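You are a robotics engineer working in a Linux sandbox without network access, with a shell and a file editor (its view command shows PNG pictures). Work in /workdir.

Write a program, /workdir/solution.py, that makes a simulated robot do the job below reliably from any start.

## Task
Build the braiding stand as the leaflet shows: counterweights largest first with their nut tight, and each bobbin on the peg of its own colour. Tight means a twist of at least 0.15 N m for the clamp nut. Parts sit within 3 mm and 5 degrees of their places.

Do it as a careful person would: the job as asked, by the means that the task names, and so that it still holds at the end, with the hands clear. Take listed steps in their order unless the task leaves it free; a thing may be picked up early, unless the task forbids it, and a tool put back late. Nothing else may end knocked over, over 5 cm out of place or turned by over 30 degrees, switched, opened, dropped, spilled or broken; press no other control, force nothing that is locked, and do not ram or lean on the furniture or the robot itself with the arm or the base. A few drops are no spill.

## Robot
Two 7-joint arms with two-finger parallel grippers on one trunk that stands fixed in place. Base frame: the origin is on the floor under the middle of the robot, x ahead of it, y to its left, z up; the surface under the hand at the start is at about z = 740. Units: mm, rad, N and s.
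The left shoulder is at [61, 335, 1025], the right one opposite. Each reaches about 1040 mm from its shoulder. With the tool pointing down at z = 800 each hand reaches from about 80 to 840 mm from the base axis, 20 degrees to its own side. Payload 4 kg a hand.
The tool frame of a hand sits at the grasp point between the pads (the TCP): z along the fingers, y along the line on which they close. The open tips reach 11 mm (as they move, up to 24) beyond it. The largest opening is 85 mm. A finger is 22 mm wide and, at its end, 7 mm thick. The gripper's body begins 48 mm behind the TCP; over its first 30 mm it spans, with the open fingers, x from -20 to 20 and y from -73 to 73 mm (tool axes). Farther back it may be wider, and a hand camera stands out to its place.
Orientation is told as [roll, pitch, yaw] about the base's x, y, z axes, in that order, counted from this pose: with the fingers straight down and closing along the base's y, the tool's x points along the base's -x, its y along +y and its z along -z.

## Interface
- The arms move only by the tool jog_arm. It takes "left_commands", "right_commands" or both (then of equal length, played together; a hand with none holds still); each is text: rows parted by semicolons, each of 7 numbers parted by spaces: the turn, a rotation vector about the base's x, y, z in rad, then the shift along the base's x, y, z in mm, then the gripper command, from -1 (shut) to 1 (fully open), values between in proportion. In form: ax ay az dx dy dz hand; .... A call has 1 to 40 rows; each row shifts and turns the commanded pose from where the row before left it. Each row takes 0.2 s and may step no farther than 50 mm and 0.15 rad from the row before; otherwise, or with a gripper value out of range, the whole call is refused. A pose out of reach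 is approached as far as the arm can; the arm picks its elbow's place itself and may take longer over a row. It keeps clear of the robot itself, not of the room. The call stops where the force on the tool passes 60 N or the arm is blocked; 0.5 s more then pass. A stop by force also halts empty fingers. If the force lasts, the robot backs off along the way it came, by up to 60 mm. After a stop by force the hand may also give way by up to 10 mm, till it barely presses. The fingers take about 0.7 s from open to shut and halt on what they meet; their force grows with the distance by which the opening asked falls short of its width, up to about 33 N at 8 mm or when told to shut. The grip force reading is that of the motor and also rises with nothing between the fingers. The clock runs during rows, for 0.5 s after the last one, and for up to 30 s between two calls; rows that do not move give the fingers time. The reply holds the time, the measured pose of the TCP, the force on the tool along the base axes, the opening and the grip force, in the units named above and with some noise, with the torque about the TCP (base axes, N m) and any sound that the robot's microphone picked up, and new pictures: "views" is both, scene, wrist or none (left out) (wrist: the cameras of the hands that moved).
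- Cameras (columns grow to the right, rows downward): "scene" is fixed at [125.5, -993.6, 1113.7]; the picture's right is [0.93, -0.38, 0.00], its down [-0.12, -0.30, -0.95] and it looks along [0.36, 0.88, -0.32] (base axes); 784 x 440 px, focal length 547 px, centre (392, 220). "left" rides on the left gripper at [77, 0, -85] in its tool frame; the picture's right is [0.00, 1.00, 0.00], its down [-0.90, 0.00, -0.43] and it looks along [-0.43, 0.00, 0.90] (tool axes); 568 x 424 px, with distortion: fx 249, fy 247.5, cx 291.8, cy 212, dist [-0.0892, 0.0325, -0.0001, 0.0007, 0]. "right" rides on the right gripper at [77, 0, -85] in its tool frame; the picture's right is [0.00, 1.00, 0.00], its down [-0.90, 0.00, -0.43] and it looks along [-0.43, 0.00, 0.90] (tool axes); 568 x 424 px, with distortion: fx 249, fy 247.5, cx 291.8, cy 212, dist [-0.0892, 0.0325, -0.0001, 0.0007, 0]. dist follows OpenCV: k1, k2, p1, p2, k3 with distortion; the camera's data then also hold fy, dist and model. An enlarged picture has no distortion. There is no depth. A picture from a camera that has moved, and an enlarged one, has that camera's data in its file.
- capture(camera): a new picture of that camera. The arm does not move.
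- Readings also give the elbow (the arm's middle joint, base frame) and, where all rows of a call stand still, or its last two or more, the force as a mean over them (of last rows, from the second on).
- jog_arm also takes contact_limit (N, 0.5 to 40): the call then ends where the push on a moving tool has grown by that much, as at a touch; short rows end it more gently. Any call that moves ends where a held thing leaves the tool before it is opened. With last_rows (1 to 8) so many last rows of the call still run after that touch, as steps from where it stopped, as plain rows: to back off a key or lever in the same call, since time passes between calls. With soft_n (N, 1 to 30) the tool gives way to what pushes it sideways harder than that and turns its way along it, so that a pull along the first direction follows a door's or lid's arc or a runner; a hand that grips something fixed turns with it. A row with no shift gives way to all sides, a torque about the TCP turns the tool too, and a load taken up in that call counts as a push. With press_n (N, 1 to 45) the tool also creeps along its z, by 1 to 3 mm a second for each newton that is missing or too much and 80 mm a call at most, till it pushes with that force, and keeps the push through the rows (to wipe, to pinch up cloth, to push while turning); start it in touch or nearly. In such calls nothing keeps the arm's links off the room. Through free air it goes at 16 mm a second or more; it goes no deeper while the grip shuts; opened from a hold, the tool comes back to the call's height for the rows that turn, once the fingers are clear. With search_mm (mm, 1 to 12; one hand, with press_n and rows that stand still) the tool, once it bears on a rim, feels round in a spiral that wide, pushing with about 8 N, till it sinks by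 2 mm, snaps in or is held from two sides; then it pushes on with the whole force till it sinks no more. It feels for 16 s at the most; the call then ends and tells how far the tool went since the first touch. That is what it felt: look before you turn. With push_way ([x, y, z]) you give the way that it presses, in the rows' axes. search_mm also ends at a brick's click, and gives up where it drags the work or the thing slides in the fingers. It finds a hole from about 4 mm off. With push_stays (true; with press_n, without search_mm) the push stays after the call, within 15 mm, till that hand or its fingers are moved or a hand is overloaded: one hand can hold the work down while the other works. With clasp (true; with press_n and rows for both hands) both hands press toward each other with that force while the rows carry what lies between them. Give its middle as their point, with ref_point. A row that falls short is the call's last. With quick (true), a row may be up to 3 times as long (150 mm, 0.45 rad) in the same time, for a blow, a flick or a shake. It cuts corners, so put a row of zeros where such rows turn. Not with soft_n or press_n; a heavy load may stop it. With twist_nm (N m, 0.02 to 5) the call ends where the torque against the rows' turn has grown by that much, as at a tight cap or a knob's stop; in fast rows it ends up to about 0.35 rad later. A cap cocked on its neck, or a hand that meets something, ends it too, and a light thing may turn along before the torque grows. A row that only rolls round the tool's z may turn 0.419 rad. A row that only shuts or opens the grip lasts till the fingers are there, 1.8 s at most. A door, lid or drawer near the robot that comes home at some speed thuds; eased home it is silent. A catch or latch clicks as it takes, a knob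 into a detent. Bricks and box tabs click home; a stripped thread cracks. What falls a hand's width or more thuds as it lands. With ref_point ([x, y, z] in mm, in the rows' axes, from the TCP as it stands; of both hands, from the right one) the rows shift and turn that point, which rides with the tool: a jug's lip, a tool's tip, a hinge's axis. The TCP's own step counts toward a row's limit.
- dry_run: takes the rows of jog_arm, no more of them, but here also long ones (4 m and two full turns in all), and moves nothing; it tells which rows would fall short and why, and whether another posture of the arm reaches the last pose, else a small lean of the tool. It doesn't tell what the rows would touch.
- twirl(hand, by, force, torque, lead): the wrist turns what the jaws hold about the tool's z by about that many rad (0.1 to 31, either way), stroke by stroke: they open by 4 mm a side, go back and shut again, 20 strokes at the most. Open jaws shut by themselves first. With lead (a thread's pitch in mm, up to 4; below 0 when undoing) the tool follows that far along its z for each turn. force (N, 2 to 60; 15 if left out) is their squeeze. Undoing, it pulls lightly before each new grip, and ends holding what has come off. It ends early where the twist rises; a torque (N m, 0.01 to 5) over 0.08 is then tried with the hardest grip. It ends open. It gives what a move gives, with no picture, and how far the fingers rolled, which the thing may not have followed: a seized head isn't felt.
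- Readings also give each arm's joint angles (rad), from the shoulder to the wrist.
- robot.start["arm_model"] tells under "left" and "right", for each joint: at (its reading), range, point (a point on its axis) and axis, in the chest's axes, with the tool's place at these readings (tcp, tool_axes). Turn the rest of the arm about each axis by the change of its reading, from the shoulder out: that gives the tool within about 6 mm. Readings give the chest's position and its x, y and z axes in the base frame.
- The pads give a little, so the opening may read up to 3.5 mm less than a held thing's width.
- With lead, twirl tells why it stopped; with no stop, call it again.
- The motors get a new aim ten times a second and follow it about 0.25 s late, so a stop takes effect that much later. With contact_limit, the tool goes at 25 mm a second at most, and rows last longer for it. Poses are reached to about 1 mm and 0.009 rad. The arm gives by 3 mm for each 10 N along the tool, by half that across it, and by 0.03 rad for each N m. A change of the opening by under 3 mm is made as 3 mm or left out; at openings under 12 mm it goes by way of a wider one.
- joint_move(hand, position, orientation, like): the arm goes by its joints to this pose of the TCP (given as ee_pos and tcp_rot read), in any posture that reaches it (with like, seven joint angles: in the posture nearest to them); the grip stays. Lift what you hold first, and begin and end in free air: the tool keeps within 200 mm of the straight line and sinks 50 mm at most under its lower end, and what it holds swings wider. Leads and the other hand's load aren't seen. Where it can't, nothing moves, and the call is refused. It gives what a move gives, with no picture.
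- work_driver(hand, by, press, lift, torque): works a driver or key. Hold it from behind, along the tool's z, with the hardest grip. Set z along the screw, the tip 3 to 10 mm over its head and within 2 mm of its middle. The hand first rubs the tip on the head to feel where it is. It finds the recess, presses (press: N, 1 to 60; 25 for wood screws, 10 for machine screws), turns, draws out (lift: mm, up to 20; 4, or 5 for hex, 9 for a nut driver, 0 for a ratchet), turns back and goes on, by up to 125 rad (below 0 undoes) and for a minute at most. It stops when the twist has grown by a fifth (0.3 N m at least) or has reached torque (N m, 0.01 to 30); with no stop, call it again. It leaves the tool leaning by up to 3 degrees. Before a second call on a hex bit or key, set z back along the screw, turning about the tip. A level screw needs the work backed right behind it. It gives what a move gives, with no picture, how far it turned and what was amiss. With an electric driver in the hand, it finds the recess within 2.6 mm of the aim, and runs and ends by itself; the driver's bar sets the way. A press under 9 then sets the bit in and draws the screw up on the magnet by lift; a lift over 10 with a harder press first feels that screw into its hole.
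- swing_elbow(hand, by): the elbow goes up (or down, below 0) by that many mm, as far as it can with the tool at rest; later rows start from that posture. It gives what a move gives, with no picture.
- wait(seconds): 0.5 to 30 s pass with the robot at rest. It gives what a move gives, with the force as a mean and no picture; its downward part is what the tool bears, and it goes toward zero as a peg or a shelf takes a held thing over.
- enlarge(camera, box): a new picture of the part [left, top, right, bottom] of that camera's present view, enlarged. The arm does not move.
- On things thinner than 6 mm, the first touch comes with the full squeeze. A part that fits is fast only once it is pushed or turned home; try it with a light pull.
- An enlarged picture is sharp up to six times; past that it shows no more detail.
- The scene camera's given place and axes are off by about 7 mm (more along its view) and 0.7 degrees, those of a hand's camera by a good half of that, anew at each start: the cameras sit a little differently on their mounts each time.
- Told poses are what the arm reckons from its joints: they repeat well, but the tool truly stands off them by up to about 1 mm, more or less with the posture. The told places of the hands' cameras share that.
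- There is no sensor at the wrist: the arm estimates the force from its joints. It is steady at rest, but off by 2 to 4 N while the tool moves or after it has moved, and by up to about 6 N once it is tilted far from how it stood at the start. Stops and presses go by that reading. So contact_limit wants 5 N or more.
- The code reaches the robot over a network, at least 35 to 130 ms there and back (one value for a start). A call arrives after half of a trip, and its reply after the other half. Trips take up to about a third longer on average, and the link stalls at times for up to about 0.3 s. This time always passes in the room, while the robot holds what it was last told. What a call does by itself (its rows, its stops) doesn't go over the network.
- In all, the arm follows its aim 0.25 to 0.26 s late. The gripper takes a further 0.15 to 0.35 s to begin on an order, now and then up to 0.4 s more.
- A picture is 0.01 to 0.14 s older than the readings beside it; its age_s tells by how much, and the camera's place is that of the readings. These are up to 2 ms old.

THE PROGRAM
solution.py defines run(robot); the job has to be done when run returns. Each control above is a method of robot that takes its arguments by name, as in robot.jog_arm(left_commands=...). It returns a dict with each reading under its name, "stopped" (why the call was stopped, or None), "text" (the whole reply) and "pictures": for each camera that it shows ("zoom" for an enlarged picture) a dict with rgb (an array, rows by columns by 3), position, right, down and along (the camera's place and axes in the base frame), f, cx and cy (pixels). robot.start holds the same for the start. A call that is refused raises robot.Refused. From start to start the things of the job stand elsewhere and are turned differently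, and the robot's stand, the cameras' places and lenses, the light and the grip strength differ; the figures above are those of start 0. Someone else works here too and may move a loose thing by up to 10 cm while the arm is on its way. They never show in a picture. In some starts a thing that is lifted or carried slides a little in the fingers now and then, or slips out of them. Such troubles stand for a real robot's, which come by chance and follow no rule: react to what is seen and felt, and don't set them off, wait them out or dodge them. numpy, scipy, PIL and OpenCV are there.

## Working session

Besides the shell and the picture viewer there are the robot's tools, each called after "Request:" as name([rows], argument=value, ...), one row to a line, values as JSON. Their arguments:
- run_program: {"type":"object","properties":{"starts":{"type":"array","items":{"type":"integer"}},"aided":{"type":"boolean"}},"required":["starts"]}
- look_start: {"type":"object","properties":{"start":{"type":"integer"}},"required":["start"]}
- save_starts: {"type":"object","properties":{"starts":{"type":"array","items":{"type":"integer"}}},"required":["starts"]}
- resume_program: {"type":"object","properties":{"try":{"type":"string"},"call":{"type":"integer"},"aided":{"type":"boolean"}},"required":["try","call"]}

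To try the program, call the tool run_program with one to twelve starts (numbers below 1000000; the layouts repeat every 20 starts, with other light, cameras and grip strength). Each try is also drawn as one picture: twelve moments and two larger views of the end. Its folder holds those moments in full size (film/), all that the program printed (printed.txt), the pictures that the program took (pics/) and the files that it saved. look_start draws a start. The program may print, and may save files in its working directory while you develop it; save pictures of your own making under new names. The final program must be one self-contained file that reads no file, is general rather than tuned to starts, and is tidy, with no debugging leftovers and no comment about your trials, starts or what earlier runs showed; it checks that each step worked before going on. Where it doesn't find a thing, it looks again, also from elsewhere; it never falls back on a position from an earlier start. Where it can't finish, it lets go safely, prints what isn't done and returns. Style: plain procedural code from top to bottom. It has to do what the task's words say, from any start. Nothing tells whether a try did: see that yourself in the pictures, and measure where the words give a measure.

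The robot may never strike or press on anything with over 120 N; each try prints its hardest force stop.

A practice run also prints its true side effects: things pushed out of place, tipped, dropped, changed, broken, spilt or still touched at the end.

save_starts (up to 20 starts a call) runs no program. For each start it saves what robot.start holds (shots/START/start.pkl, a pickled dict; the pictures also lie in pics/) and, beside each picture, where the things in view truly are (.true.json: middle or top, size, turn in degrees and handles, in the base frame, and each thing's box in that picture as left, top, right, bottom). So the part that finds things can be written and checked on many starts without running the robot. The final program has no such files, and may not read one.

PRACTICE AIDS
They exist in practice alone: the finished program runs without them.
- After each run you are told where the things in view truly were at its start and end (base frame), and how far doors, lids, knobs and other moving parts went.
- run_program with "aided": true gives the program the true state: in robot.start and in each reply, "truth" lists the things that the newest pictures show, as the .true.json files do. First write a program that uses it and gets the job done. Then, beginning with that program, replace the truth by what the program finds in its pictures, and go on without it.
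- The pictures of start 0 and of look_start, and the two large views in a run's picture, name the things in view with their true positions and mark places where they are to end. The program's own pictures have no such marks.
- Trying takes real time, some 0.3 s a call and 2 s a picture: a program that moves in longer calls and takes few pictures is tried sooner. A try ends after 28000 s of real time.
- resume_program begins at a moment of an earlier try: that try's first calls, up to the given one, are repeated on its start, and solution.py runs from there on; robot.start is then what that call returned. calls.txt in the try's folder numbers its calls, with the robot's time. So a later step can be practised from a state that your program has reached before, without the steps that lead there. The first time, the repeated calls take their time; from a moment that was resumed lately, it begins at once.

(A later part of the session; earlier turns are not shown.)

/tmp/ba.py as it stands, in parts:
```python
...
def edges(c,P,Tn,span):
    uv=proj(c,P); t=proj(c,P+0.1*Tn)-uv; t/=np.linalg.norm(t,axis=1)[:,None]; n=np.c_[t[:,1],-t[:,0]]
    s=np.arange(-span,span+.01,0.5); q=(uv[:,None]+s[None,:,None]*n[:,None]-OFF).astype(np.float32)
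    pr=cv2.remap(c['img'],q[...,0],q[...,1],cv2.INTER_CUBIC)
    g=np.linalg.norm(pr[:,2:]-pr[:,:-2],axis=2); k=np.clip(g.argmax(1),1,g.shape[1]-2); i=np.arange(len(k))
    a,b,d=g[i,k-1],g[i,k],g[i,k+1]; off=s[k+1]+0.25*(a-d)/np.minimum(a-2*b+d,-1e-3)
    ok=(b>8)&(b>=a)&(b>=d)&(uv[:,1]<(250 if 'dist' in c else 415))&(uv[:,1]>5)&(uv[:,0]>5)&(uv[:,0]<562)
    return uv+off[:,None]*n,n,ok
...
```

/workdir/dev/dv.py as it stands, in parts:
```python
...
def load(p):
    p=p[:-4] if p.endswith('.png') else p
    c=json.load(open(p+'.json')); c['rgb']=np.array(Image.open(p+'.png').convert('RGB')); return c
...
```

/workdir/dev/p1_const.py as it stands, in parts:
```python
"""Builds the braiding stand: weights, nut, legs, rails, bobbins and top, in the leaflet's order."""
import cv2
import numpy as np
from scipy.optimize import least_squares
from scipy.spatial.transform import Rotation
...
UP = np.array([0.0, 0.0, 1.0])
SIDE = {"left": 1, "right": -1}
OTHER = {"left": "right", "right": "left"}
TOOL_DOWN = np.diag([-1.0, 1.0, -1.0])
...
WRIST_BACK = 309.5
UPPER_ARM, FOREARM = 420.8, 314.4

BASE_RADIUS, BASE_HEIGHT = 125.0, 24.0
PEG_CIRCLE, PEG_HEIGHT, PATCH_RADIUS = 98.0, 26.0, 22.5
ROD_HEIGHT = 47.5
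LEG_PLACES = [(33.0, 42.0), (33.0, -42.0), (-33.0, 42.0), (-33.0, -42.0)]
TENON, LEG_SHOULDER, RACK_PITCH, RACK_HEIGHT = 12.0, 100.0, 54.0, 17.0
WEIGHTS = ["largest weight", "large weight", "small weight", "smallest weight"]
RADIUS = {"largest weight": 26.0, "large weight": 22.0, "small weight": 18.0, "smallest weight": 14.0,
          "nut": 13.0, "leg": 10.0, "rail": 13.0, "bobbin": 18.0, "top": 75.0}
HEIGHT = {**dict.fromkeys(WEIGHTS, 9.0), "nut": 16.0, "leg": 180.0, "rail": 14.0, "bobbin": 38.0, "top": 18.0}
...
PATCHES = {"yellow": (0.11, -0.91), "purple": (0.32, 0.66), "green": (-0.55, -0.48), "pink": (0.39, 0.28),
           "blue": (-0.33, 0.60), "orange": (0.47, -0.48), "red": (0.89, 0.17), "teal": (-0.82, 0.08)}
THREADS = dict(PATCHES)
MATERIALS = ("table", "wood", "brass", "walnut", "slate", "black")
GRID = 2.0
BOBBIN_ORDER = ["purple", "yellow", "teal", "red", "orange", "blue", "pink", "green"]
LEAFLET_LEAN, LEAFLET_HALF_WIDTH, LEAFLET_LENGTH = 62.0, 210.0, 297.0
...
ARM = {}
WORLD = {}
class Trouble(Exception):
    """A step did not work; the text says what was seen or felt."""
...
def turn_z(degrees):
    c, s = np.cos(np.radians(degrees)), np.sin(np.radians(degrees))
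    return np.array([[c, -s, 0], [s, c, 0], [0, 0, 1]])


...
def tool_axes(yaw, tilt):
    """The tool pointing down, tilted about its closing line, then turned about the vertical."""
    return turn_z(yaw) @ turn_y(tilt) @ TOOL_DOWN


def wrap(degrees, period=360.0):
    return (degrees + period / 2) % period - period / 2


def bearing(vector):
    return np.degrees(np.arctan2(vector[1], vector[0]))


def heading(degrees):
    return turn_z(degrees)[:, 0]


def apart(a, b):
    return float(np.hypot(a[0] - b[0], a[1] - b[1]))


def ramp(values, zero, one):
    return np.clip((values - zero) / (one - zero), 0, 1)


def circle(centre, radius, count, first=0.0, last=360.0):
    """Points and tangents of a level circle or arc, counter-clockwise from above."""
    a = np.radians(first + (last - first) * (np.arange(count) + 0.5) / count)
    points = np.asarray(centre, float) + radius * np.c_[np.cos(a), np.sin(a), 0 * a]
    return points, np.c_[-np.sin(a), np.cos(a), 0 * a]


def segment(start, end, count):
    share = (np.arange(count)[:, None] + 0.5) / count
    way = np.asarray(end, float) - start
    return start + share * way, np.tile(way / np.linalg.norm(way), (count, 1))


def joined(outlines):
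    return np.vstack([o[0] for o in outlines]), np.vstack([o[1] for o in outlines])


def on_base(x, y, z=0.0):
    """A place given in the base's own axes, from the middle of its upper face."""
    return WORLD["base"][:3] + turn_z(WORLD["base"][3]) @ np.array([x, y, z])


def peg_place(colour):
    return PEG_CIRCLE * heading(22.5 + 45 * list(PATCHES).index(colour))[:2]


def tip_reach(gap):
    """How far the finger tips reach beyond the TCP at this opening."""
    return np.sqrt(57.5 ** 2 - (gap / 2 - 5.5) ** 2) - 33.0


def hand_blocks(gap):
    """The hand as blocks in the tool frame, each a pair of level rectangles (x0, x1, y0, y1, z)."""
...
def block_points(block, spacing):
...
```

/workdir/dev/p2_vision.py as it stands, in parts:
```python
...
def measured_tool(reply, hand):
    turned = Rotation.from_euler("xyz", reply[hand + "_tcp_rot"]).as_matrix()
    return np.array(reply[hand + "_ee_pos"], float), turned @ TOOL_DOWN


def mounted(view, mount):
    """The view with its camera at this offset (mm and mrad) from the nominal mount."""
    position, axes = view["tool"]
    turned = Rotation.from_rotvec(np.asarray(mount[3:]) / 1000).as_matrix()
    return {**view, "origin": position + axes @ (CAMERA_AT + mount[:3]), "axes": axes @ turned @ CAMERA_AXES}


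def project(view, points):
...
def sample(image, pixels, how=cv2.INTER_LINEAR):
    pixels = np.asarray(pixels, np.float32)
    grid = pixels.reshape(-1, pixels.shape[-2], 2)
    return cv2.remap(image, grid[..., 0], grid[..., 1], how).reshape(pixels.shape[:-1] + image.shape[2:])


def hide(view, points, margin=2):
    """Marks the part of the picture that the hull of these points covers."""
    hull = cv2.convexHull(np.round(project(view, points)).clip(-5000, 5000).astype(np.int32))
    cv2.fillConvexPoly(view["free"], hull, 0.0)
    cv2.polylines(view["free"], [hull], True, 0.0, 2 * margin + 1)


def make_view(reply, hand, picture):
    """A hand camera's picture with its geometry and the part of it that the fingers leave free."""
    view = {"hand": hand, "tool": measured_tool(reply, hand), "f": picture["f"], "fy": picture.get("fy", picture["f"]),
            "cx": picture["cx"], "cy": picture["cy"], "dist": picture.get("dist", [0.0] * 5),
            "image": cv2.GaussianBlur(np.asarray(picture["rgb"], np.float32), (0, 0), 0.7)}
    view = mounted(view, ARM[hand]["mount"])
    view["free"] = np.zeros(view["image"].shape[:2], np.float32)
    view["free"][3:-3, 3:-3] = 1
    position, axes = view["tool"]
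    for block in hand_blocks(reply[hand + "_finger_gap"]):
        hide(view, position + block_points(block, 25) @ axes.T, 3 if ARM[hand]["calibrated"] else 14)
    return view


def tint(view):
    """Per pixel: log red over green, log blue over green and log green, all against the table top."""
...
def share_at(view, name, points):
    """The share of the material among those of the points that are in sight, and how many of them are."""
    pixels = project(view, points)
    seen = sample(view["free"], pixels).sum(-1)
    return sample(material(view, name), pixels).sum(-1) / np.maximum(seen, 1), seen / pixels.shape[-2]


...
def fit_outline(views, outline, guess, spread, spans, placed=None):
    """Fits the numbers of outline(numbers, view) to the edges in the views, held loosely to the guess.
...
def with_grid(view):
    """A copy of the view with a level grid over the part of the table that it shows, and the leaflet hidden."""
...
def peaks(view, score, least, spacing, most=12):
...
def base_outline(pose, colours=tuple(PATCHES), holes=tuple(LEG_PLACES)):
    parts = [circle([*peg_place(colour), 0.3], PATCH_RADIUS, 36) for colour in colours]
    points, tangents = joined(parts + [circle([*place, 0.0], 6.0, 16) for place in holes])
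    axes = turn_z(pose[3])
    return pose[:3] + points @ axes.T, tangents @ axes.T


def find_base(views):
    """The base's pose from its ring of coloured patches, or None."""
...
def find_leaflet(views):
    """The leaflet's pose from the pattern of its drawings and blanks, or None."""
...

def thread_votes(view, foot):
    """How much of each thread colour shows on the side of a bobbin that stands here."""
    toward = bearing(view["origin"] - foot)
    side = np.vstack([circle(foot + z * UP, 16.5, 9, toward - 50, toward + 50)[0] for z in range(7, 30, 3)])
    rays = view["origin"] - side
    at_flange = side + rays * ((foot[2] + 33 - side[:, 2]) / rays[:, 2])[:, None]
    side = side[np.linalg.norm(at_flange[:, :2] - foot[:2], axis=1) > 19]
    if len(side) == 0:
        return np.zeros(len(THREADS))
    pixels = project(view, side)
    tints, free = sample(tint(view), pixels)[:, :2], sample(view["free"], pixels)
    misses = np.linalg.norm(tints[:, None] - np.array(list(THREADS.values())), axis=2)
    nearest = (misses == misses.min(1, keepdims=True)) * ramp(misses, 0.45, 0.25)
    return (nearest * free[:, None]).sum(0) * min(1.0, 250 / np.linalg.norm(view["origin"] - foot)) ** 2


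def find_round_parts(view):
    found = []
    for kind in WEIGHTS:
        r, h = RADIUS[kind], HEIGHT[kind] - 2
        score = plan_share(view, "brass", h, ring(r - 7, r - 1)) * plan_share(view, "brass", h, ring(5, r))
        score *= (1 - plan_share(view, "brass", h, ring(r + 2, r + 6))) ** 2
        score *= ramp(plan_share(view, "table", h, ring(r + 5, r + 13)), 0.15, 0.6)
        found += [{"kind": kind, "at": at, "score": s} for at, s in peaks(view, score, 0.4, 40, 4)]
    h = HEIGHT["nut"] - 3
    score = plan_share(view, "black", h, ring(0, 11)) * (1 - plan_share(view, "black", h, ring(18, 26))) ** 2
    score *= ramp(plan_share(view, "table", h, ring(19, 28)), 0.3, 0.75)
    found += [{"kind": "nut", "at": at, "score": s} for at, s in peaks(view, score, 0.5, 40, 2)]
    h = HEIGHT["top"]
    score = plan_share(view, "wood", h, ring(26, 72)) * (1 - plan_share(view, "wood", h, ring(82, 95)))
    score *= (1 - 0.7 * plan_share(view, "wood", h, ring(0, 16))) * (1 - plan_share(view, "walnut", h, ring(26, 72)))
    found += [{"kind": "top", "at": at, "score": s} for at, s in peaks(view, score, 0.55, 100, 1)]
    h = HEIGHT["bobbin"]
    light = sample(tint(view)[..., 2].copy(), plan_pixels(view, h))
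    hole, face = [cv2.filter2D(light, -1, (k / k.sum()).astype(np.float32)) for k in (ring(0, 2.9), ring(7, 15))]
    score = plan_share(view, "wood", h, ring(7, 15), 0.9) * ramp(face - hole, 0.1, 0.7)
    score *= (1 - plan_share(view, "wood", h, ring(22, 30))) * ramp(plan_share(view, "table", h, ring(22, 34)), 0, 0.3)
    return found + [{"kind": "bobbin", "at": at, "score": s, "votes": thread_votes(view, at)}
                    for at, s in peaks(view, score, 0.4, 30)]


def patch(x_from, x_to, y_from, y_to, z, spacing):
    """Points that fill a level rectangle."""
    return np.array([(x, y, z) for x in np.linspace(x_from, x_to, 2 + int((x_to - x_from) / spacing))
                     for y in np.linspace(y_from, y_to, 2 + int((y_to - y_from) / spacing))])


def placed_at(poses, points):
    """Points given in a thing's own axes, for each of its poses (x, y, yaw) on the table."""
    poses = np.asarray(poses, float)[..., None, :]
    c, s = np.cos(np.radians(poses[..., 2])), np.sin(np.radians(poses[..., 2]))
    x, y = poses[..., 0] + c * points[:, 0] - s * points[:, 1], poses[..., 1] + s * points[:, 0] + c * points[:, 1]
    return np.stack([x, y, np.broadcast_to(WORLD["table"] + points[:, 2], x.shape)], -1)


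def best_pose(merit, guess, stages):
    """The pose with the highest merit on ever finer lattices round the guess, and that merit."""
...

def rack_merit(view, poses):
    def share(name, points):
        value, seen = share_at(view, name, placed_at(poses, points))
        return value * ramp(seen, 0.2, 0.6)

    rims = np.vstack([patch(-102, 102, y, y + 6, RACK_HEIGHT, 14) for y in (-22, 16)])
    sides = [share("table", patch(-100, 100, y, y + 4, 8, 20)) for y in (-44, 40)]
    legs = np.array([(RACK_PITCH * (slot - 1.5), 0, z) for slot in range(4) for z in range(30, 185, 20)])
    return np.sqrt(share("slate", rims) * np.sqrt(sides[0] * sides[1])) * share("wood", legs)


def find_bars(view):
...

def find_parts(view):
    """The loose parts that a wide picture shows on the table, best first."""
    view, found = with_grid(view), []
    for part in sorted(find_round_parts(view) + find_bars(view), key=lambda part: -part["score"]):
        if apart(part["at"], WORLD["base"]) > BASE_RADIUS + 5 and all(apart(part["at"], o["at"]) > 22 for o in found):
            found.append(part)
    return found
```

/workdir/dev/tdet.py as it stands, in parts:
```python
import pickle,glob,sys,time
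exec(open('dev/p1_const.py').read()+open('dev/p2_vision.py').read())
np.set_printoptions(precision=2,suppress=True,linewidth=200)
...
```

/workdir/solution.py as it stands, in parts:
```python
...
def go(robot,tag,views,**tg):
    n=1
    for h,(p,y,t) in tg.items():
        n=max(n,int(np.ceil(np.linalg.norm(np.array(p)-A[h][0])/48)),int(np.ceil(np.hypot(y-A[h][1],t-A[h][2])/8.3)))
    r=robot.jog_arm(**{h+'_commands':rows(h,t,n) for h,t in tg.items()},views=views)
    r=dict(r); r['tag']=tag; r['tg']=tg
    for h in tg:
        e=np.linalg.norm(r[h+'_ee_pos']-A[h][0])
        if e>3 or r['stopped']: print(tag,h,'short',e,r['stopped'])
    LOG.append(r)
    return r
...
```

View /tmp/a.png

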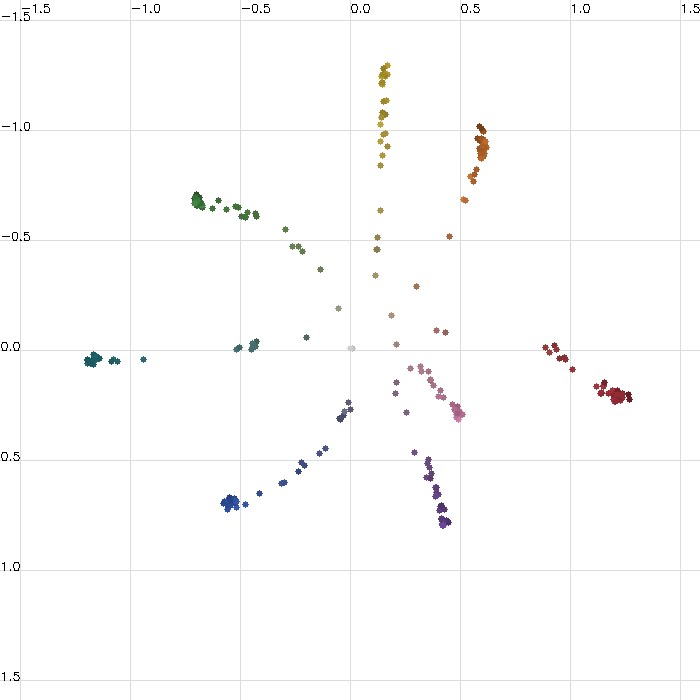

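```bash
cd /workdir && python3 - <<'EOF'
import pickle,numpy as np,json
np.set_printoptions(precision=2,suppress=True,linewidth=200)
s=pickle.load(open('shots/0/start.pkl','rb'))
print(s.keys())
for h in('left','right'):
    m=s['arm_model'][h]
    print(h,{k:v for k,v in m.items() if k!='joints'} if isinstance(m,dict) else m)
    for j in m.get('joints',[]): print(j)
for k in range(20):
    s=pickle.load(open(f'shots/{k}/start.pkl','rb'))
    print(k,np.array(s['left_ee_pos']),np.array(s['right_ee_pos']),np.array(s['chest position']), np.array(s['chest axes'])[0])
EOF
```

```text
dict_keys(['stopped', 'text', 't', 'left_ee_pos', 'left_tcp_rot', 'left_wrist_force', 'left_ft_torque', 'left_finger_gap', 'left_grasp_force', 'left_joint angles', 'left_elbow', 'right_ee_pos', 'right_tcp_rot', 'right_wrist_force', 'right_ft_torque', 'right_finger_gap', 'right_grasp_force', 'right_joint angles', 'right_elbow', 'chest position', 'chest axes', 'pictures', 'arm_model'])
left {'at': [0.12147, 0.60319, -0.57613, 1.24617, 0.31974, 1.3823, 2.4658], 'range': [[-3.05433, 3.05433], [-2.19911, 2.19911], [-3.05433, 3.05433], [0.03491, 2.53073], [-3.05433, 3.05433], [-2.04204, 2.04204], [-3.05433, 3.05433]], 'point': [[60.0, 330.0, -128.4], [60.7, 335.3, 0.0], [179.9, 327.2, 173.3], [294.9, 307.8, 348.5], [451.2, 174.9, 311.2], [532.3, 109.8, 291.3], [532.1, 109.7, 123.9]], 'axis': [[0.0, 0.0, -1.0], [0.1211, 0.9926, 0.0], [0.5631, -0.0687, 0.8235], [0.5469, 0.778, -0.309], [0.7668, -0.6137, -0.1881], [0.6249, 0.7807, -0.0003], [-0.0008, 0.0003, -1.0]], 'slides': [False, False, False, False, False, False, False], 'tcp': [532.0, 109.7, -18.2], 'tool_axes': [[-1.0, -0.0008, 0.0008], [-0.0008, 1.0, 0.0003], [-0.0008, 0.0003, -1.0]]}
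right {'at': [-0.81472, 0.58573, -1.49732, 1.52751, 0.58329, 1.56556, 2.47139], 'range': [[-3.05433, 3.05433], [-2.19911, 2.19911], [-3.05433, 3.05433], [0.03491, 2.53073], [-3.05433, 3.05433], [-2.04204, 2.04204], [-3.05433, 3.05433]], 'point': [[60.0, -330.0, -128.4], [56.1, -333.7, 0.0], [131.2, -422.7, 175.3], [207.7, -503.1, 354.1], [367.7, -369.4, 356.7], [450.5, -303.4, 356.2], [450.5, -303.0, 188.8]], 'axis': [[0.0, 0.0, 1.0], [0.7275, 0.6861, 0.0], [-0.3793, 0.4022, -0.8333], [-0.5167, 0.655, 0.5513], [-0.7832, -0.6217, 0.0045], [-0.6217, 0.7832, 0.0007], [-0.0001, -0.001, 1.0]], 'slides': [False, False, False, False, False, False, False], 'tcp': [450.5, -302.9, 46.7], 'tool_axes': [[-1.0, -0.0008, -0.0001], [-0.0008, 1.0, 0.001], [0.0001, 0.001, -1.0]]}
0 [ 531.9  110.  1006.6] [ 450.5 -302.9 1071.5] [   0.2   -0.  1024.8] [1. 0. 0.]
1 [ 445.6  110.5 1065.9] [ 464.8 -282.3 1093.5] [   0.    -0.2 1024.8] [1. 0. 0.]
2 [ 374.9   24.6 1028.4] [ 447.4 -308.7 1086.1] [  -0.1   -0.  1024.6] [1. 0. 0.]
3 [ 449.5   97.6 1030.6] [ 422.6 -341.8 1064. ] [  -0.1   -0.2 1024.8] [1. 0. 0.]
4 [ 515.2  175.2 1029.4] [ 442.  -316.3 1049.4] [  -0.     0.1 1024.9] [1. 0. 0.]
5 [ 525.1  139.2 1028.3] [ 489.7 -235.6 1047.9] [  -0.1   -0.  1024.8] [1. 0. 0.]
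6 [543.  320.1 991.6] [ 424.9 -175.8 1075. ] [  -0.1    0.1 1024.9] [1. 0. 0.]
7 [ 373.6   44.2 1025.6] [ 445.9 -386.9 1093.6] [   0.     0.  1024.8] [1. 0. 0.]
8 [ 433.9  154.3 1066.1] [ 452.9 -301.2 1038.3] [   0.1    0.  1024.6] [1. 0. 0.]
9 [ 472.8  268.1 1007.2] [ 437.  -143.3 1087.7] [   0.1   -0.1 1024.7] [1. 0. 0.]
10 [ 528.   128.1 1024.9] [ 502.6 -207.8 1024.1] [   0.1    0.2 1024.8] [1. 0. 0.]
11 [ 376.1    5.1 1046.6] [ 440.  -319.2 1069.6] [   0.     0.  1024.9] [1. 0. 0.]
12 [ 448.9  100.5 1083.3] [ 475.  -264.8 1085.6] [  -0.1   -0.2 1024.7] [1. 0. 0.]
13 [ 434.2  151.7 1086.1] [ 481.9 -251.1 1021.3] [  -0.    -0.  1024.8] [1. 0. 0.]
14 [ 454.1   73.9 1035.1] [ 442.6 -314.9 1089.9] [  -0.1   -0.1 1024.8] [1. 0. 0.]
15 [ 440.8  129.9 1054.3] [ 462.6 -286.  1094.3] [   0.1    0.2 1025. ] [1. 0. 0.]
16 [ 423.2  180.3 1087.4] [ 509.8 -189.6 1030.9] [  -0.     0.1 1024.6] [1. 0. 0.]
17 [ 457.1  293.8 1070.9] [ 442.4 -125.5 1072. ] [  -0.2    0.2 1024.8] [1. 0. 0.]
18 [ 417.4  192.6 1079.3] [ 428.8 -165.8 1056. ] [   0.1   -0.1 1024.8] [1. 0. 0.]
19 [ 528.1  129.5 1031.3] [ 489.2 -238.6 1005.1] [   0.     0.1 1024.8] [1. 0. 0.]
```

```bash
cd /workdir && python3 - <<'EOF'
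s=open('dev/p1_const.py').read()
s=s.replace('THREADS = dict(PATCHES)\n','''THREADS = {"yellow": (0.16, -1.27), "purple": (0.43, 0.78), "green": (-0.70, -0.68), "pink": (0.49, 0.30),
           "blue": (-0.55, 0.70), "orange": (0.60, -0.95), "red": (1.22, 0.21), "teal": (-1.17, 0.04)}
FLANGE = (0.12, -0.15)
''')
open('dev/p1_const.py','w').write(s)
s=open('dev/p2_vision.py').read()
a=s.index('def thread_votes'); b=s.index('def find_round_parts')
s=s[:a]+'''def thread_votes(view, foot):
    """How much of each thread colour shows on the side of a bobbin that stands here."""
    toward = bearing(view["origin"] - foot)
    side = np.vstack([circle(foot + z * UP, 16.5, 9, toward - 50, toward + 50)[0] for z in range(7, 30, 3)])
    rays = view["origin"] - side
    at_flange = side + rays * ((foot[2] + 33 - side[:, 2]) / rays[:, 2])[:, None]
    side = side[np.linalg.norm(at_flange[:, :2] - foot[:2], axis=1) > 18.5]
    if len(side) == 0:
        return dict.fromkeys(THREADS, 0.0)
    pixels, pure = project(view, side), np.array(list(THREADS.values())) - FLANGE
    tints = sample(tint(view), pixels)[:, :2] - FLANGE
    strength = np.clip(tints @ pure.T / (pure ** 2).sum(1), 0, 1.1)
    misses = np.linalg.norm(tints[:, None] - strength[..., None] * pure, axis=2)
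    votes = (misses == misses.min(1, keepdims=True)) * ramp(misses, 0.25, 0.1) * ramp(strength, 0.25, 0.9)
    return dict(zip(THREADS, (votes * sample(view["free"], pixels)[:, None]).sum(0)))


'''+s[b:]
s=s.replace('''    return found + [{"kind": "bobbin", "at": at, "score": s, "votes": thread_votes(view, at)}
                    for at, s in peaks(view, score, 0.4, 30)]''','''    return found + [{"kind": "bobbin", "at": at, "score": s} for at, s in peaks(view, score, 0.4, 30)]''')
s=s.replace('''    legs = np.array([(RACK_PITCH * (slot - 1.5), 0, z) for slot in range(4) for z in range(30, 185, 20)])
    return np.sqrt(share("slate", rims) * np.sqrt(sides[0] * sides[1])) * share("wood", legs)
''','''    legs = np.sort([share("wood", slot_points(slot)) for slot in range(4)], axis=0)
    count = max(1, sum(job["kind"] == "leg" for job in WORLD["jobs"]))
    return np.sqrt(share("slate", rims) * np.sqrt(sides[0] * sides[1])) * legs[-count:].mean(0)
''')
s=s.replace('''def rack_merit(''','''def slot_points(slot):
    return np.array([(RACK_PITCH * (slot - 1.5), 0, z) for z in range(30, 185, 15)])


def rack_merit(''')
a=s.index('def find_parts')
s=s[:a]+'''def find_parts(view):
    """The loose parts that a wide picture shows on the table, best first."""
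    view, found = with_grid(view), []
    for part in sorted(find_round_parts(view) + find_bars(view), key=lambda part: -part["score"]):
        if apart(part["at"], WORLD["base"]) > BASE_RADIUS + 5 and all(apart(part["at"], o["at"]) > 22 for o in found):
            found.append({"yaw": 0.0, **part})
    for rack in [part for part in found if part["kind"] == "rack"][:1]:
        for slot in range(4):
            points = placed_at([*rack["at"][:2], rack["yaw"]], slot_points(slot))
            wood, seen = share_at(view, "wood", points)
            if wood > 0.55 and seen > 0.5:
                foot = np.array([*points[0, :2], WORLD["table"] + RACK_HEIGHT - TENON])
                found.append({"kind": "leg", "at": foot, "yaw": 0.0, "score": rack["score"]})
    return found


# ---------------------------------------------------------------- measuring things closely
def barrel(eye, radius, low, high, count):
    """The two sides of an upright cylinder as the eye sees them, and the near part of its lower rim."""
    toward, half = bearing(eye), np.degrees(np.arccos(min(radius / np.hypot(*eye[:2]), 0.98)))
    feet = [radius * heading(toward + side * half) for side in (-1, 1)]
    sides = [segment(foot + low * UP, foot + high * UP, count) for foot in feet]
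    return sides + [circle(low * UP, radius, int(radius), toward - half, toward + half)]


def part_outline(kind, eye):
    """The edges of a part that an eye above it sees, all in the part's own axes."""
    r, h, away = RADIUS[kind], HEIGHT[kind], bearing(eye) + 180
    if kind == "leg":
        return joined([circle((h - 2) * UP, 7, 12, away - 90, away + 90), circle(h * UP, 5, 10, away + 90, away + 270),
                       circle(LEG_SHOULDER * UP, r, 14, away + 70, away + 290)]
                      + barrel(eye, 7, LEG_SHOULDER, h - 2, 16)[:2] + barrel(eye, r, TENON, LEG_SHOULDER, 16))
    if kind == "rail":
        corners = np.array([(47, r, h), (-47, r, h), (-47, -r, h), (47, -r, h)])
        sides = [segment(corners[k - 1], corners[k], 24 if k % 2 else 8) for k in range(4)]
        return joined(sides + [circle([x, 0, h], 7.75, 20) for x in (-33, 33)])
    if kind == "top":
        dots = [circle([*place, h], 4, 14) for place in LEG_PLACES]
        return joined([circle(h * UP, r, 60), circle(h * UP, 21, 30)] + dots)
    if kind == "bobbin":
        return joined([circle((h - 1.3) * UP, r, 40), circle(h * UP, 4.4, 20)] + barrel(eye, r, 1, 4, 1))
    if kind == "nut":
        a = np.radians(np.arange(0, 360, 5.0))
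        rim = (r - 0.75 + 0.75 * np.cos(12 * a))[:, None] * np.c_[np.cos(a), np.sin(a), 0 * a] + h * UP
        return joined([(rim, np.roll(rim, -1, 0) - np.roll(rim, 1, 0)), circle(h * UP, 3.25, 16)])
    return joined([circle(h * UP, r, 48), circle(h * UP, 3.5, 16)] + barrel(eye, r, 0, h, 2))


def edge_strength(view, points, tangents):
    """For each of many outlines, how strong the picture's edges along it are."""
    if "slopes" not in view:
        soft = cv2.GaussianBlur(view["image"], (0, 0), 0.8)
        view["slopes"] = [cv2.Sobel(soft, -1, *order, scale=1 / 8) for order in ((1, 0), (0, 1))]
    pixels = project(view, points)
    along = project(view, points + 0.05 * tangents) - pixels
    along /= np.maximum(np.linalg.norm(along, axis=-1, keepdims=True), 1e-9)
    slope = sample(view["slopes"][1], pixels) * along[..., :1] - sample(view["slopes"][0], pixels) * along[..., 1:]
    free = sample(view["free"], pixels)
    return (np.tanh(np.linalg.norm(slope, axis=-1) / 12) * free).sum(-1) / (free.sum(-1) + 0.2 * free.shape[-1])


def fit_part(view, kind, foot, axes, stages, spread, pivot=0.0):
    """Where a part stands in a picture, near a guess: its foot, its axes and the share of its outline on edges.

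    It is sought by a shift (mm) and a turn (degrees) about its point at the pivot's height; both count along the
    level axes of the hand: ahead, along the closing line, and up."""
    frame = turn_z(bearing(view["tool"][1][:, 1]) - 90)

    def pose(numbers):
        turned = Rotation.from_rotvec(np.radians(numbers[..., 3:]) @ frame.T).as_matrix() @ axes
        return foot + pivot * (axes[:, 2] - turned[..., 2]) + numbers[..., :3] @ frame.T, turned

    def outline(numbers, view):
        place, turned = pose(numbers)
        points, tangents = part_outline(kind, (view["origin"] - place) @ turned)
        return place + points @ turned.T, tangents @ turned.T

    def merit(trials):
        places, turns = pose(trials)
        points, tangents = [local @ turns.transpose(0, 2, 1) for local in part_outline(kind, (view["origin"] - foot) @ axes)]
        return edge_strength(view, places[:, None] + points, tangents) * (1 - 0.002 * np.linalg.norm(trials[:, :3], axis=1))

    start = best_pose(merit, np.zeros(6), stages)[0]
    numbers, on_edge, in_sight = fit_outline([view], outline, start, spread, (3, 2, 2))
    return *pose(numbers), on_edge * ramp(in_sight, 0.1, 0.3)


def hide_part(view, kind, foot, axes):
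    hide(view, foot + part_points(kind) @ axes.T)


def refit_base(view, held=None):
    """Takes the base's pose anew from a picture, if enough of its patches and holes show; tells whether it did."""
    view = {**view, "free": view["free"].copy()}
    for part in WORLD["built"]:
        hide_part(view, part["kind"], on_base(*part["seat"]), turn_z(WORLD["base"][3]))
    if held is not None:
        hide_part(view, *held)
    pose, on_edge, in_sight = fit_outline([view], lambda pose, _: base_outline(pose), WORLD["base"], [2, 2, 0.4, 1],
                                          (6, 4, 2.5))
    if on_edge > 0.6 and in_sight > 0.08:
        WORLD["base"] = pose
    return on_edge > 0.6 or in_sight <= 0.08


'''
open('dev/p2_vision.py','w').write(s)
EOF
cat >> dev/p1_const.py <<'EOF'


def hand_points(gap, spacing):
    """Points on the outside of the fingers, the gripper's body, its camera and the wrist."""
    camera = ((36, 102, -14, 14, -82), (36, 102, -14, 14, -122))
    housing = ((30, 72, -46, 46, -147), (30, 72, -46, 46, -185))
    rings = [circle(z * UP, 38 if z > -142 else 46, int(270 / spacing))[0] for z in np.arange(-92, -250, -1.5 * spacing)]
    return np.vstack([block_points(block, spacing) for block in hand_blocks(gap) + [camera, housing]] + rings)


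def part_points(kind):
    """Points on the outside of a part, from its foot."""
    levels = np.linspace(0, HEIGHT[kind], 2 + int(HEIGHT[kind] / 20))
    if kind == "rail":
        return np.array([(x, y, z) for x in np.linspace(-47, 47, 6) for y in (-13, 13) for z in levels])
    return np.vstack([circle(z * UP, RADIUS[kind], 8 + int(RADIUS[kind] / 3))[0] for z in levels])


EOF
cat > dev/p3_world.py <<'EOF'
# ---------------------------------------------------------------- keeping track of the things
def list_jobs():
    """The steps in the leaflet's order. A seat is the place of the part's foot in the base's axes; the entry is how
    far above it the part meets its rod, peg, hole or legs."""
    jobs = [(kind, kind, kind, (0, 0, 9.0 * k), ROD_HEIGHT - 9.0 * k) for k, kind in enumerate(WEIGHTS)]
    jobs += [("nut", "nut", "nut", (0, 0, 36.0), ROD_HEIGHT - 36.0)]
    jobs += [(f"leg {k + 1}", "leg", "leg", (*place, -TENON), TENON) for k, place in enumerate(LEG_PLACES)]
    jobs += [(f"rail {k + 1}", "rail", "rail", (0, y, LEG_SHOULDER - TENON), HEIGHT["leg"] - LEG_SHOULDER)
             for k, y in enumerate((42.0, -42.0))]
    jobs += [(colour + " bobbin", "bobbin", colour, (*peg_place(colour), 0.3), PEG_HEIGHT) for colour in BOBBIN_ORDER]
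    jobs += [("top", "top", "top", (0, 0, HEIGHT["leg"] - TENON - SOCKET), SOCKET)]
    return [dict(zip(("name", "kind", "label", "seat", "entry"), job)) for job in jobs]


def has_gone(view, thing):
    """Whether the picture shows bare table where the thing was last seen."""
    kind = thing["kind"]
    if kind == "rack":
        points = patch(-100, 100, -20, 20, RACK_HEIGHT, 20)
    elif kind == "leg":
        points = np.array([(0, 0, z) for z in range(40, 180, 15)])
    else:
        points = part_points(kind) * [0.7, 0.6 if kind == "rail" else 0.7, 0] + (HEIGHT[kind] - 2) * UP
    points = placed_at([*thing["at"][:2], thing["yaw"]], points)
    if kind == "leg":
        wood, seen = share_at(view, "wood", points)
        return seen > 0.7 and wood < 0.15 and np.linalg.norm(view["origin"] - thing["at"]) < 500
    table, seen = share_at(view, "table", points)
    return seen > 0.7 and table > 0.5


def note_sightings(view):
    """Brings the list of loose things up to date with a picture."""
    things = [thing for thing in WORLD["loose"] if not has_gone(view, thing)]
    for part in find_parts(view):
        kind, weight = part["kind"], part["score"] ** 4
        votes = {kind: weight}
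        if kind == "bobbin":
            colours = thread_votes(view, part["at"])
            votes = {colour: weight * (0.03 + count / (sum(colours.values()) + 8)) for colour, count in colours.items()}
        part["sharpness"] = weight / np.linalg.norm(view["origin"] - part["at"])
        near = {"top": 70, "rack": 60}.get(kind, 20)
        same = [thing for thing in things if apart(thing["at"], part["at"]) < near
                and (thing["kind"] == kind or not {kind, thing["kind"]} & {"top", "rack", "leg"})]
        if not same:
            things.append({**part, "votes": votes})
            continue
        for label, vote in votes.items():
            same[0]["votes"][label] = same[0]["votes"].get(label, 0) + vote
        if part["sharpness"] > same[0]["sharpness"]:
            same[0].update(part, yaw=same[0]["yaw"] if kind == "top" else part["yaw"])
    WORLD["loose"] = things


def share_out():
    """Gives each open step the loose thing that fits it best; returns the pairs."""
    jobs, things = WORLD["jobs"], WORLD["loose"]
    votes = np.array([[thing["votes"].get(job["label"], 0) for thing in things] for job in jobs]).reshape(len(jobs), -1)
    pairs = [(jobs[i], things[k]) for i, k in zip(*linear_sum_assignment(-np.sqrt(votes))) if votes[i, k] > 0.015]
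    for job, thing in pairs:
        thing["kind"] = job["kind"]
    return pairs


def forget(thing):
    WORLD["loose"] = [other for other in WORLD["loose"] if other is not thing]


def columns_of(kind, at, yaw):
    """A thing as upright cylinders (x, y, radius, top)."""
    if kind == "leg":
        return [(*at[:2], 10, at[2] + LEG_SHOULDER), (*at[:2], 7, at[2] + HEIGHT[kind])]
    if kind == "rack":
        return [(*(at + x * heading(yaw))[:2], 29, at[2] + RACK_HEIGHT) for x in np.linspace(-85, 85, 7)]
    if kind == "rail":
        return [(*(at + x * heading(yaw))[:2], 14, at[2] + HEIGHT[kind]) for x in np.linspace(-36, 36, 7)]
    return [(*at[:2], RADIUS[kind], at[2] + HEIGHT[kind])]


def obstacles(but=None):
    """Everything that stands on the table, but for one loose thing and the leaflet, as upright cylinders."""
    x, y, deck, yaw = WORLD["base"]
    columns = [(x, y, BASE_RADIUS, deck), (x, y, 3, deck + ROD_HEIGHT)]
    columns += [(*on_base(*peg_place(colour))[:2], 3.5, deck + PEG_HEIGHT) for colour in PATCHES]
    for job in WORLD["built"]:
        columns += columns_of(job["kind"], on_base(*job["seat"]), yaw)
    wanted = [thing for _, thing in share_out()]
    for thing in WORLD["loose"]:
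        if thing is not but and (thing["score"] > 0.65 or any(thing is other for other in wanted)):
            columns += columns_of(thing["kind"], thing["at"], thing["yaw"])
    return np.array(columns)


# ---------------------------------------------------------------- planning
# A pose is (x, y, z, yaw, tilt). The yaw counts on through whole turns, as the wrist does.
def raised(pose, height):
    return pose + [0, 0, height, 0, 0]


def all_axes(poses):
    return Rotation.from_euler("ZY", poses[:, 3:], degrees=True).as_matrix() @ TOOL_DOWN


def clearance(points, poses, columns):
    """For each pose, the least distance between these points of the tool and the cylinders or the leaflet."""
    cloud = (poses[:, None, :3] + points @ all_axes(poses).transpose(0, 2, 1)).astype(np.float32)
    least = np.full(len(poses), 40.0)
    low, high = cloud.min(1), cloud.max(1)
    for x, y, radius, top in columns:
        near = (low[:, 2] < top + 40) & (np.maximum(low[:, :2] - (x, y), (x, y) - high[:, :2]).max(1) < radius + 40)
        part = cloud[near]
        gaps = np.maximum(np.hypot(part[..., 0] - x, part[..., 1] - y) - radius, part[..., 2] - top)
        least[near] = np.minimum(least[near], gaps.min(1))
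    if WORLD["leaflet"] is not None:
        back, across, up = np.moveaxis((cloud - [*WORLD["leaflet"][:2], WORLD["table"]]) @ turn_z(WORLD["leaflet"][2]), 2, 0)
        sine, cosine = heading(LEAFLET_LEAN)[1::-1]
        gaps = np.max([up * cosine - back * sine, abs(across) - LEAFLET_HALF_WIDTH, up - LEAFLET_LENGTH * sine - 3], 0)
        least = np.minimum(least, gaps.min(1) - 6)
    return least


def middle_yaw(hand, place):
    """The tool's yaw at this place with the wrist in the middle of its range."""
    return bearing(np.asarray(place)[..., :3].T - SHOULDER[hand].reshape((3,) + (1,) * (np.ndim(place) - 1))) + 180


def strain(hand, poses):
    """For each pose, a cost that grows as the arm nears a limit; infinite beyond it."""
    fingers = all_axes(poses)[:, :, 2]
    wrist = poses[:, :3] - WRIST_BACK * fingers
    length = np.linalg.norm(wrist - SHOULDER[hand], axis=1)
    ahead = (wrist - SHOULDER[hand]) / length[:, None]
    above = UP - ahead * ahead[:, 2:]
    above /= np.linalg.norm(above, axis=1, keepdims=True)
    cosine = np.clip((length ** 2 + FOREARM ** 2 - UPPER_ARM ** 2) / (2 * length * FOREARM), -1, 1)[:, None]
    bend = np.arccos(((cosine * ahead - np.sqrt(1 - cosine ** 2) * above) * fingers).sum(1).clip(-1, 1))
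    twist = abs(poses[:, 3] - middle_yaw(hand, wrist))
    cost = (12 * ramp(length, 690, 727) ** 2 + 12 * ramp(length, 340, 285) ** 2 + 12 * ramp(bend, 0.6, 0.3) ** 2
            + 12 * ramp(bend, 1.75, 1.97) ** 2 + 12 * ramp(twist, 110, 175) ** 2
            + 20 * ramp(-SIDE[hand] * poses[:, 1], 60, 330))
    return np.where((length < 727) & (length > 285) & (bend > 0.3) & (bend < 1.97) & (twist < 175), cost, np.inf)


def grip_width(kind):
    return {"top": 54.0, "leg": 14.0}.get(kind, 2 * RADIUS[kind])


def open_gap(kind):
    return grip_width(kind) + 14


def grasps(kind, seated):
    """The ways to grip a part: the tilt, the tips' height on the part, the shift ahead and aside, and a cost."""
    tilts = [0, 4, -4, 8, -8, 14, -14, 20, 26, 32]
    if kind == "nut":
        return [(tilt, 4.0, 0, 0, 0) for tilt in tilts[:1 if seated else None]]
    if kind == "rail":
        return [(tilt, 1.5, ahead, 0, abs(ahead) / 2) for tilt in tilts for ahead in (0, 6, -6)]
    if kind == "top":
        return [(tilt, 2.0, 0, aside, 0) for tilt in tilts for aside in (48, -48)]
    if kind == "bobbin":
        return [(tilt, height, 0, 0, cost) for tilt in tilts for height, cost in ((4.0, 0), (16.0, 3))]
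    return [(tilt, 150.0 if kind == "leg" else 1.2, 0, 0, 0) for tilt in tilts]


def grasp_poses(kind, grasp, foot, yaws):
    """The tool's poses, at these yaws, with this grasp on a part whose foot is here."""
    tilt, height, ahead, aside, _ = grasp
    sine, cosine = heading(tilt)[1::-1]
    tips = height + 11 * abs(sine)
    reach = tip_reach(grip_width(kind))
    offset = [ahead + reach * sine - max(HEIGHT[kind] - tips, 0) / 2 * sine / cosine, aside, tips + reach * cosine]
    return np.array([[*(foot + turn_z(yaw) @ offset), yaw, tilt] for yaw in yaws])


def grasp_costs(hand, kind, grasp, foot, yaw, turns, rise, columns):
    """The poses for a grasp at each turn against the part's yaw, and what each costs in room and reach."""
    middle = middle_yaw(hand, foot)
    poses = grasp_poses(kind, grasp, foot, middle + wrap(yaw + turns - middle))
    costs = (strain(hand, poses) + strain(hand, raised(poses, rise))) / 2
    good = np.isfinite(costs)
    if good.any():
        room = clearance(hand_points(open_gap(kind), 9), poses[good], columns[columns[:, 3] > foot[2] + 1])
        costs[good] += np.where(room > 1.5, 60 * ramp(room, 14, 0) ** 2, np.inf)
    return poses, costs


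def plan_move(kind, thing, goal, hands=tuple(SIDE)):
    """The best way for one hand to take a loose thing to a goal (foot, yaw, entry, seated), or None."""
    turns = np.arange(0, 360, 180.0 if kind == "rail" else 10.0)
    tied = np.where(wrap(turns[:, None] - turns, 180) == 0, 0, np.inf if kind in ("rail", "top") else 0)
    columns, best = obstacles(thing), None
    for hand in hands:
        here = pose_now(hand)
        for grasp in grasps(kind, goal["seated"]):
            own = grasp[4] + 0.6 * abs(grasp[0])
            if best is not None and own > best["cost"]:
                continue
            picks, pick_costs = grasp_costs(hand, kind, grasp, thing["at"], thing["yaw"], turns, LOOK_HEIGHT, columns)
            if not np.isfinite(pick_costs).any():
                continue
            puts, put_costs = grasp_costs(hand, kind, grasp, goal["foot"], goal["yaw"], turns, goal["entry"] + HOVER, columns)
            change = abs(picks - here) @ [0.01, 0.01, 0, 0.02, 0.1]
            pick_costs += change + 6 * ramp(change, 0.3, 0.8)
            costs = own + pick_costs[:, None] + put_costs + tied + 0.015 * abs(picks[:, None, 3] - puts[:, 3])
            i, k = np.unravel_index(costs.argmin(), costs.shape)
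            if costs[i, k] < (best["cost"] if best else np.inf):
                best = {"hand": hand, "grasp": grasp, "pick": picks[i], "put": puts[k], "cost": costs[i, k], "goal": goal}
    return best


def carried_points(hand):
    points, held = hand_points(WORLD["reply"][hand + "_finger_gap"], 14), ARM[hand]["held"]
    return points if held is None else np.vstack([points, held["foot"] + part_points(held["kind"]) @ held["axes"].T])


def plan_route(hand, goal):
    """The corners of the shortest way to a pose that keeps clear of the things and within the arm's reach."""
    start, points, columns = pose_now(hand), carried_points(hand), obstacles()

    def drawn_in(pose, pull, level):
        inward = HOME[hand][:2] - pose[:2]
        return np.array([*(pose[:2] + inward * min(1, pull / np.linalg.norm(inward))), level, *pose[3:]])

    def size(change):
        return np.hypot(np.linalg.norm(change[..., :3], axis=-1), 1.6 * np.linalg.norm(change[..., 3:], axis=-1))

    ways = [np.array([start, goal])]
    for level in max(start[2], goal[2]) + np.array([0, 25, 50, 90, 140, 200, 270]):
        for first, last in itertools.product((0, 70, 160, 280), repeat=2):
            middle = [drawn_in(start, first, level), drawn_in(goal, last, level)]
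            ways.append(np.array([start, *middle, goal]))
            if first or last:
                ways.append(np.array([start, drawn_in(start, 0, level), *middle, drawn_in(goal, 0, level), goal]))
                ways.append(np.array([start, raised(start, 25), *middle, raised(goal, 25), goal]))
    best, best_cost = None, np.inf
    for length, way in sorted(((size(np.diff(way, axis=0)).sum(), way) for way in ways), key=lambda pair: pair[0]):
        if length > best_cost:
            break
        poses = np.vstack([np.linspace(a, b, 2 + int(size(b - a) / 14))[1:] for a, b in zip(way, way[1:])])
        cost = length + strain(hand, poses[min(2, len(poses) - 1):]).mean() * 5
        if cost < best_cost:
            room = clearance(points, poses, columns)
            cost += 150 * (ramp(room, 24, 0) ** 2).sum() + 3000 * ramp(room, 4, -10).sum()
        if cost < best_cost:
            best, best_cost = way, cost
    if best is None:
        raise Trouble(f"the {hand} arm has no way to {np.round(goal[:3])}")
    return [b for a, b in zip(best, best[1:]) if size(b - a) > 0.01] or [goal]


EOF
cat > dev/p4_motion.py <<'EOF'
# ---------------------------------------------------------------- moving
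def noted(reply):
    WORLD["reply"] = reply
    return reply


def tool_now(hand):
    return measured_tool(WORLD["reply"], hand)


def pose_now(hand):
    position, axes = tool_now(hand)
    roll = np.degrees(WORLD["reply"][hand + "_joint angles"][6])
    about = middle_yaw(hand, position - WRIST_BACK * axes[:, 2]) - SIDE[hand] * roll
    yaw = about + wrap(bearing(axes[:, 1]) - 90 - about)
    return np.array([*position, yaw, np.degrees(np.arctan2(-axes[:, 2] @ heading(yaw), -axes[2, 2]))])


def rows_through(hand, corners, step):
    """Rows (turn and shift) from where the tool stands through these poses, with a pause at each corner."""
    start, axes, rows = pose_now(hand), tool_now(hand)[1], []
    askew = Rotation.from_matrix(axes @ tool_axes(*start[3:]).T).as_rotvec()
    for corner in corners:
        change = corner - start
        turn = np.hypot(*change[3:]) + np.degrees(np.linalg.norm(askew))
        count = 1 + int(max(np.linalg.norm(change[:3]) / step, turn / 8.2))
        rows += [np.zeros(6)] if rows else []
        for share in np.arange(1, count + 1) / count:
            ahead = Rotation.from_rotvec(askew * (1 - share)).as_matrix() @ tool_axes(*(start + share * change)[3:])
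            rows.append(np.r_[Rotation.from_matrix(ahead @ axes.T).as_rotvec(), change[:3] / count])
            axes = ahead
        start, askew = corner, np.zeros(3)
    return rows


def play(robot, hand, rows, views="none", **options):
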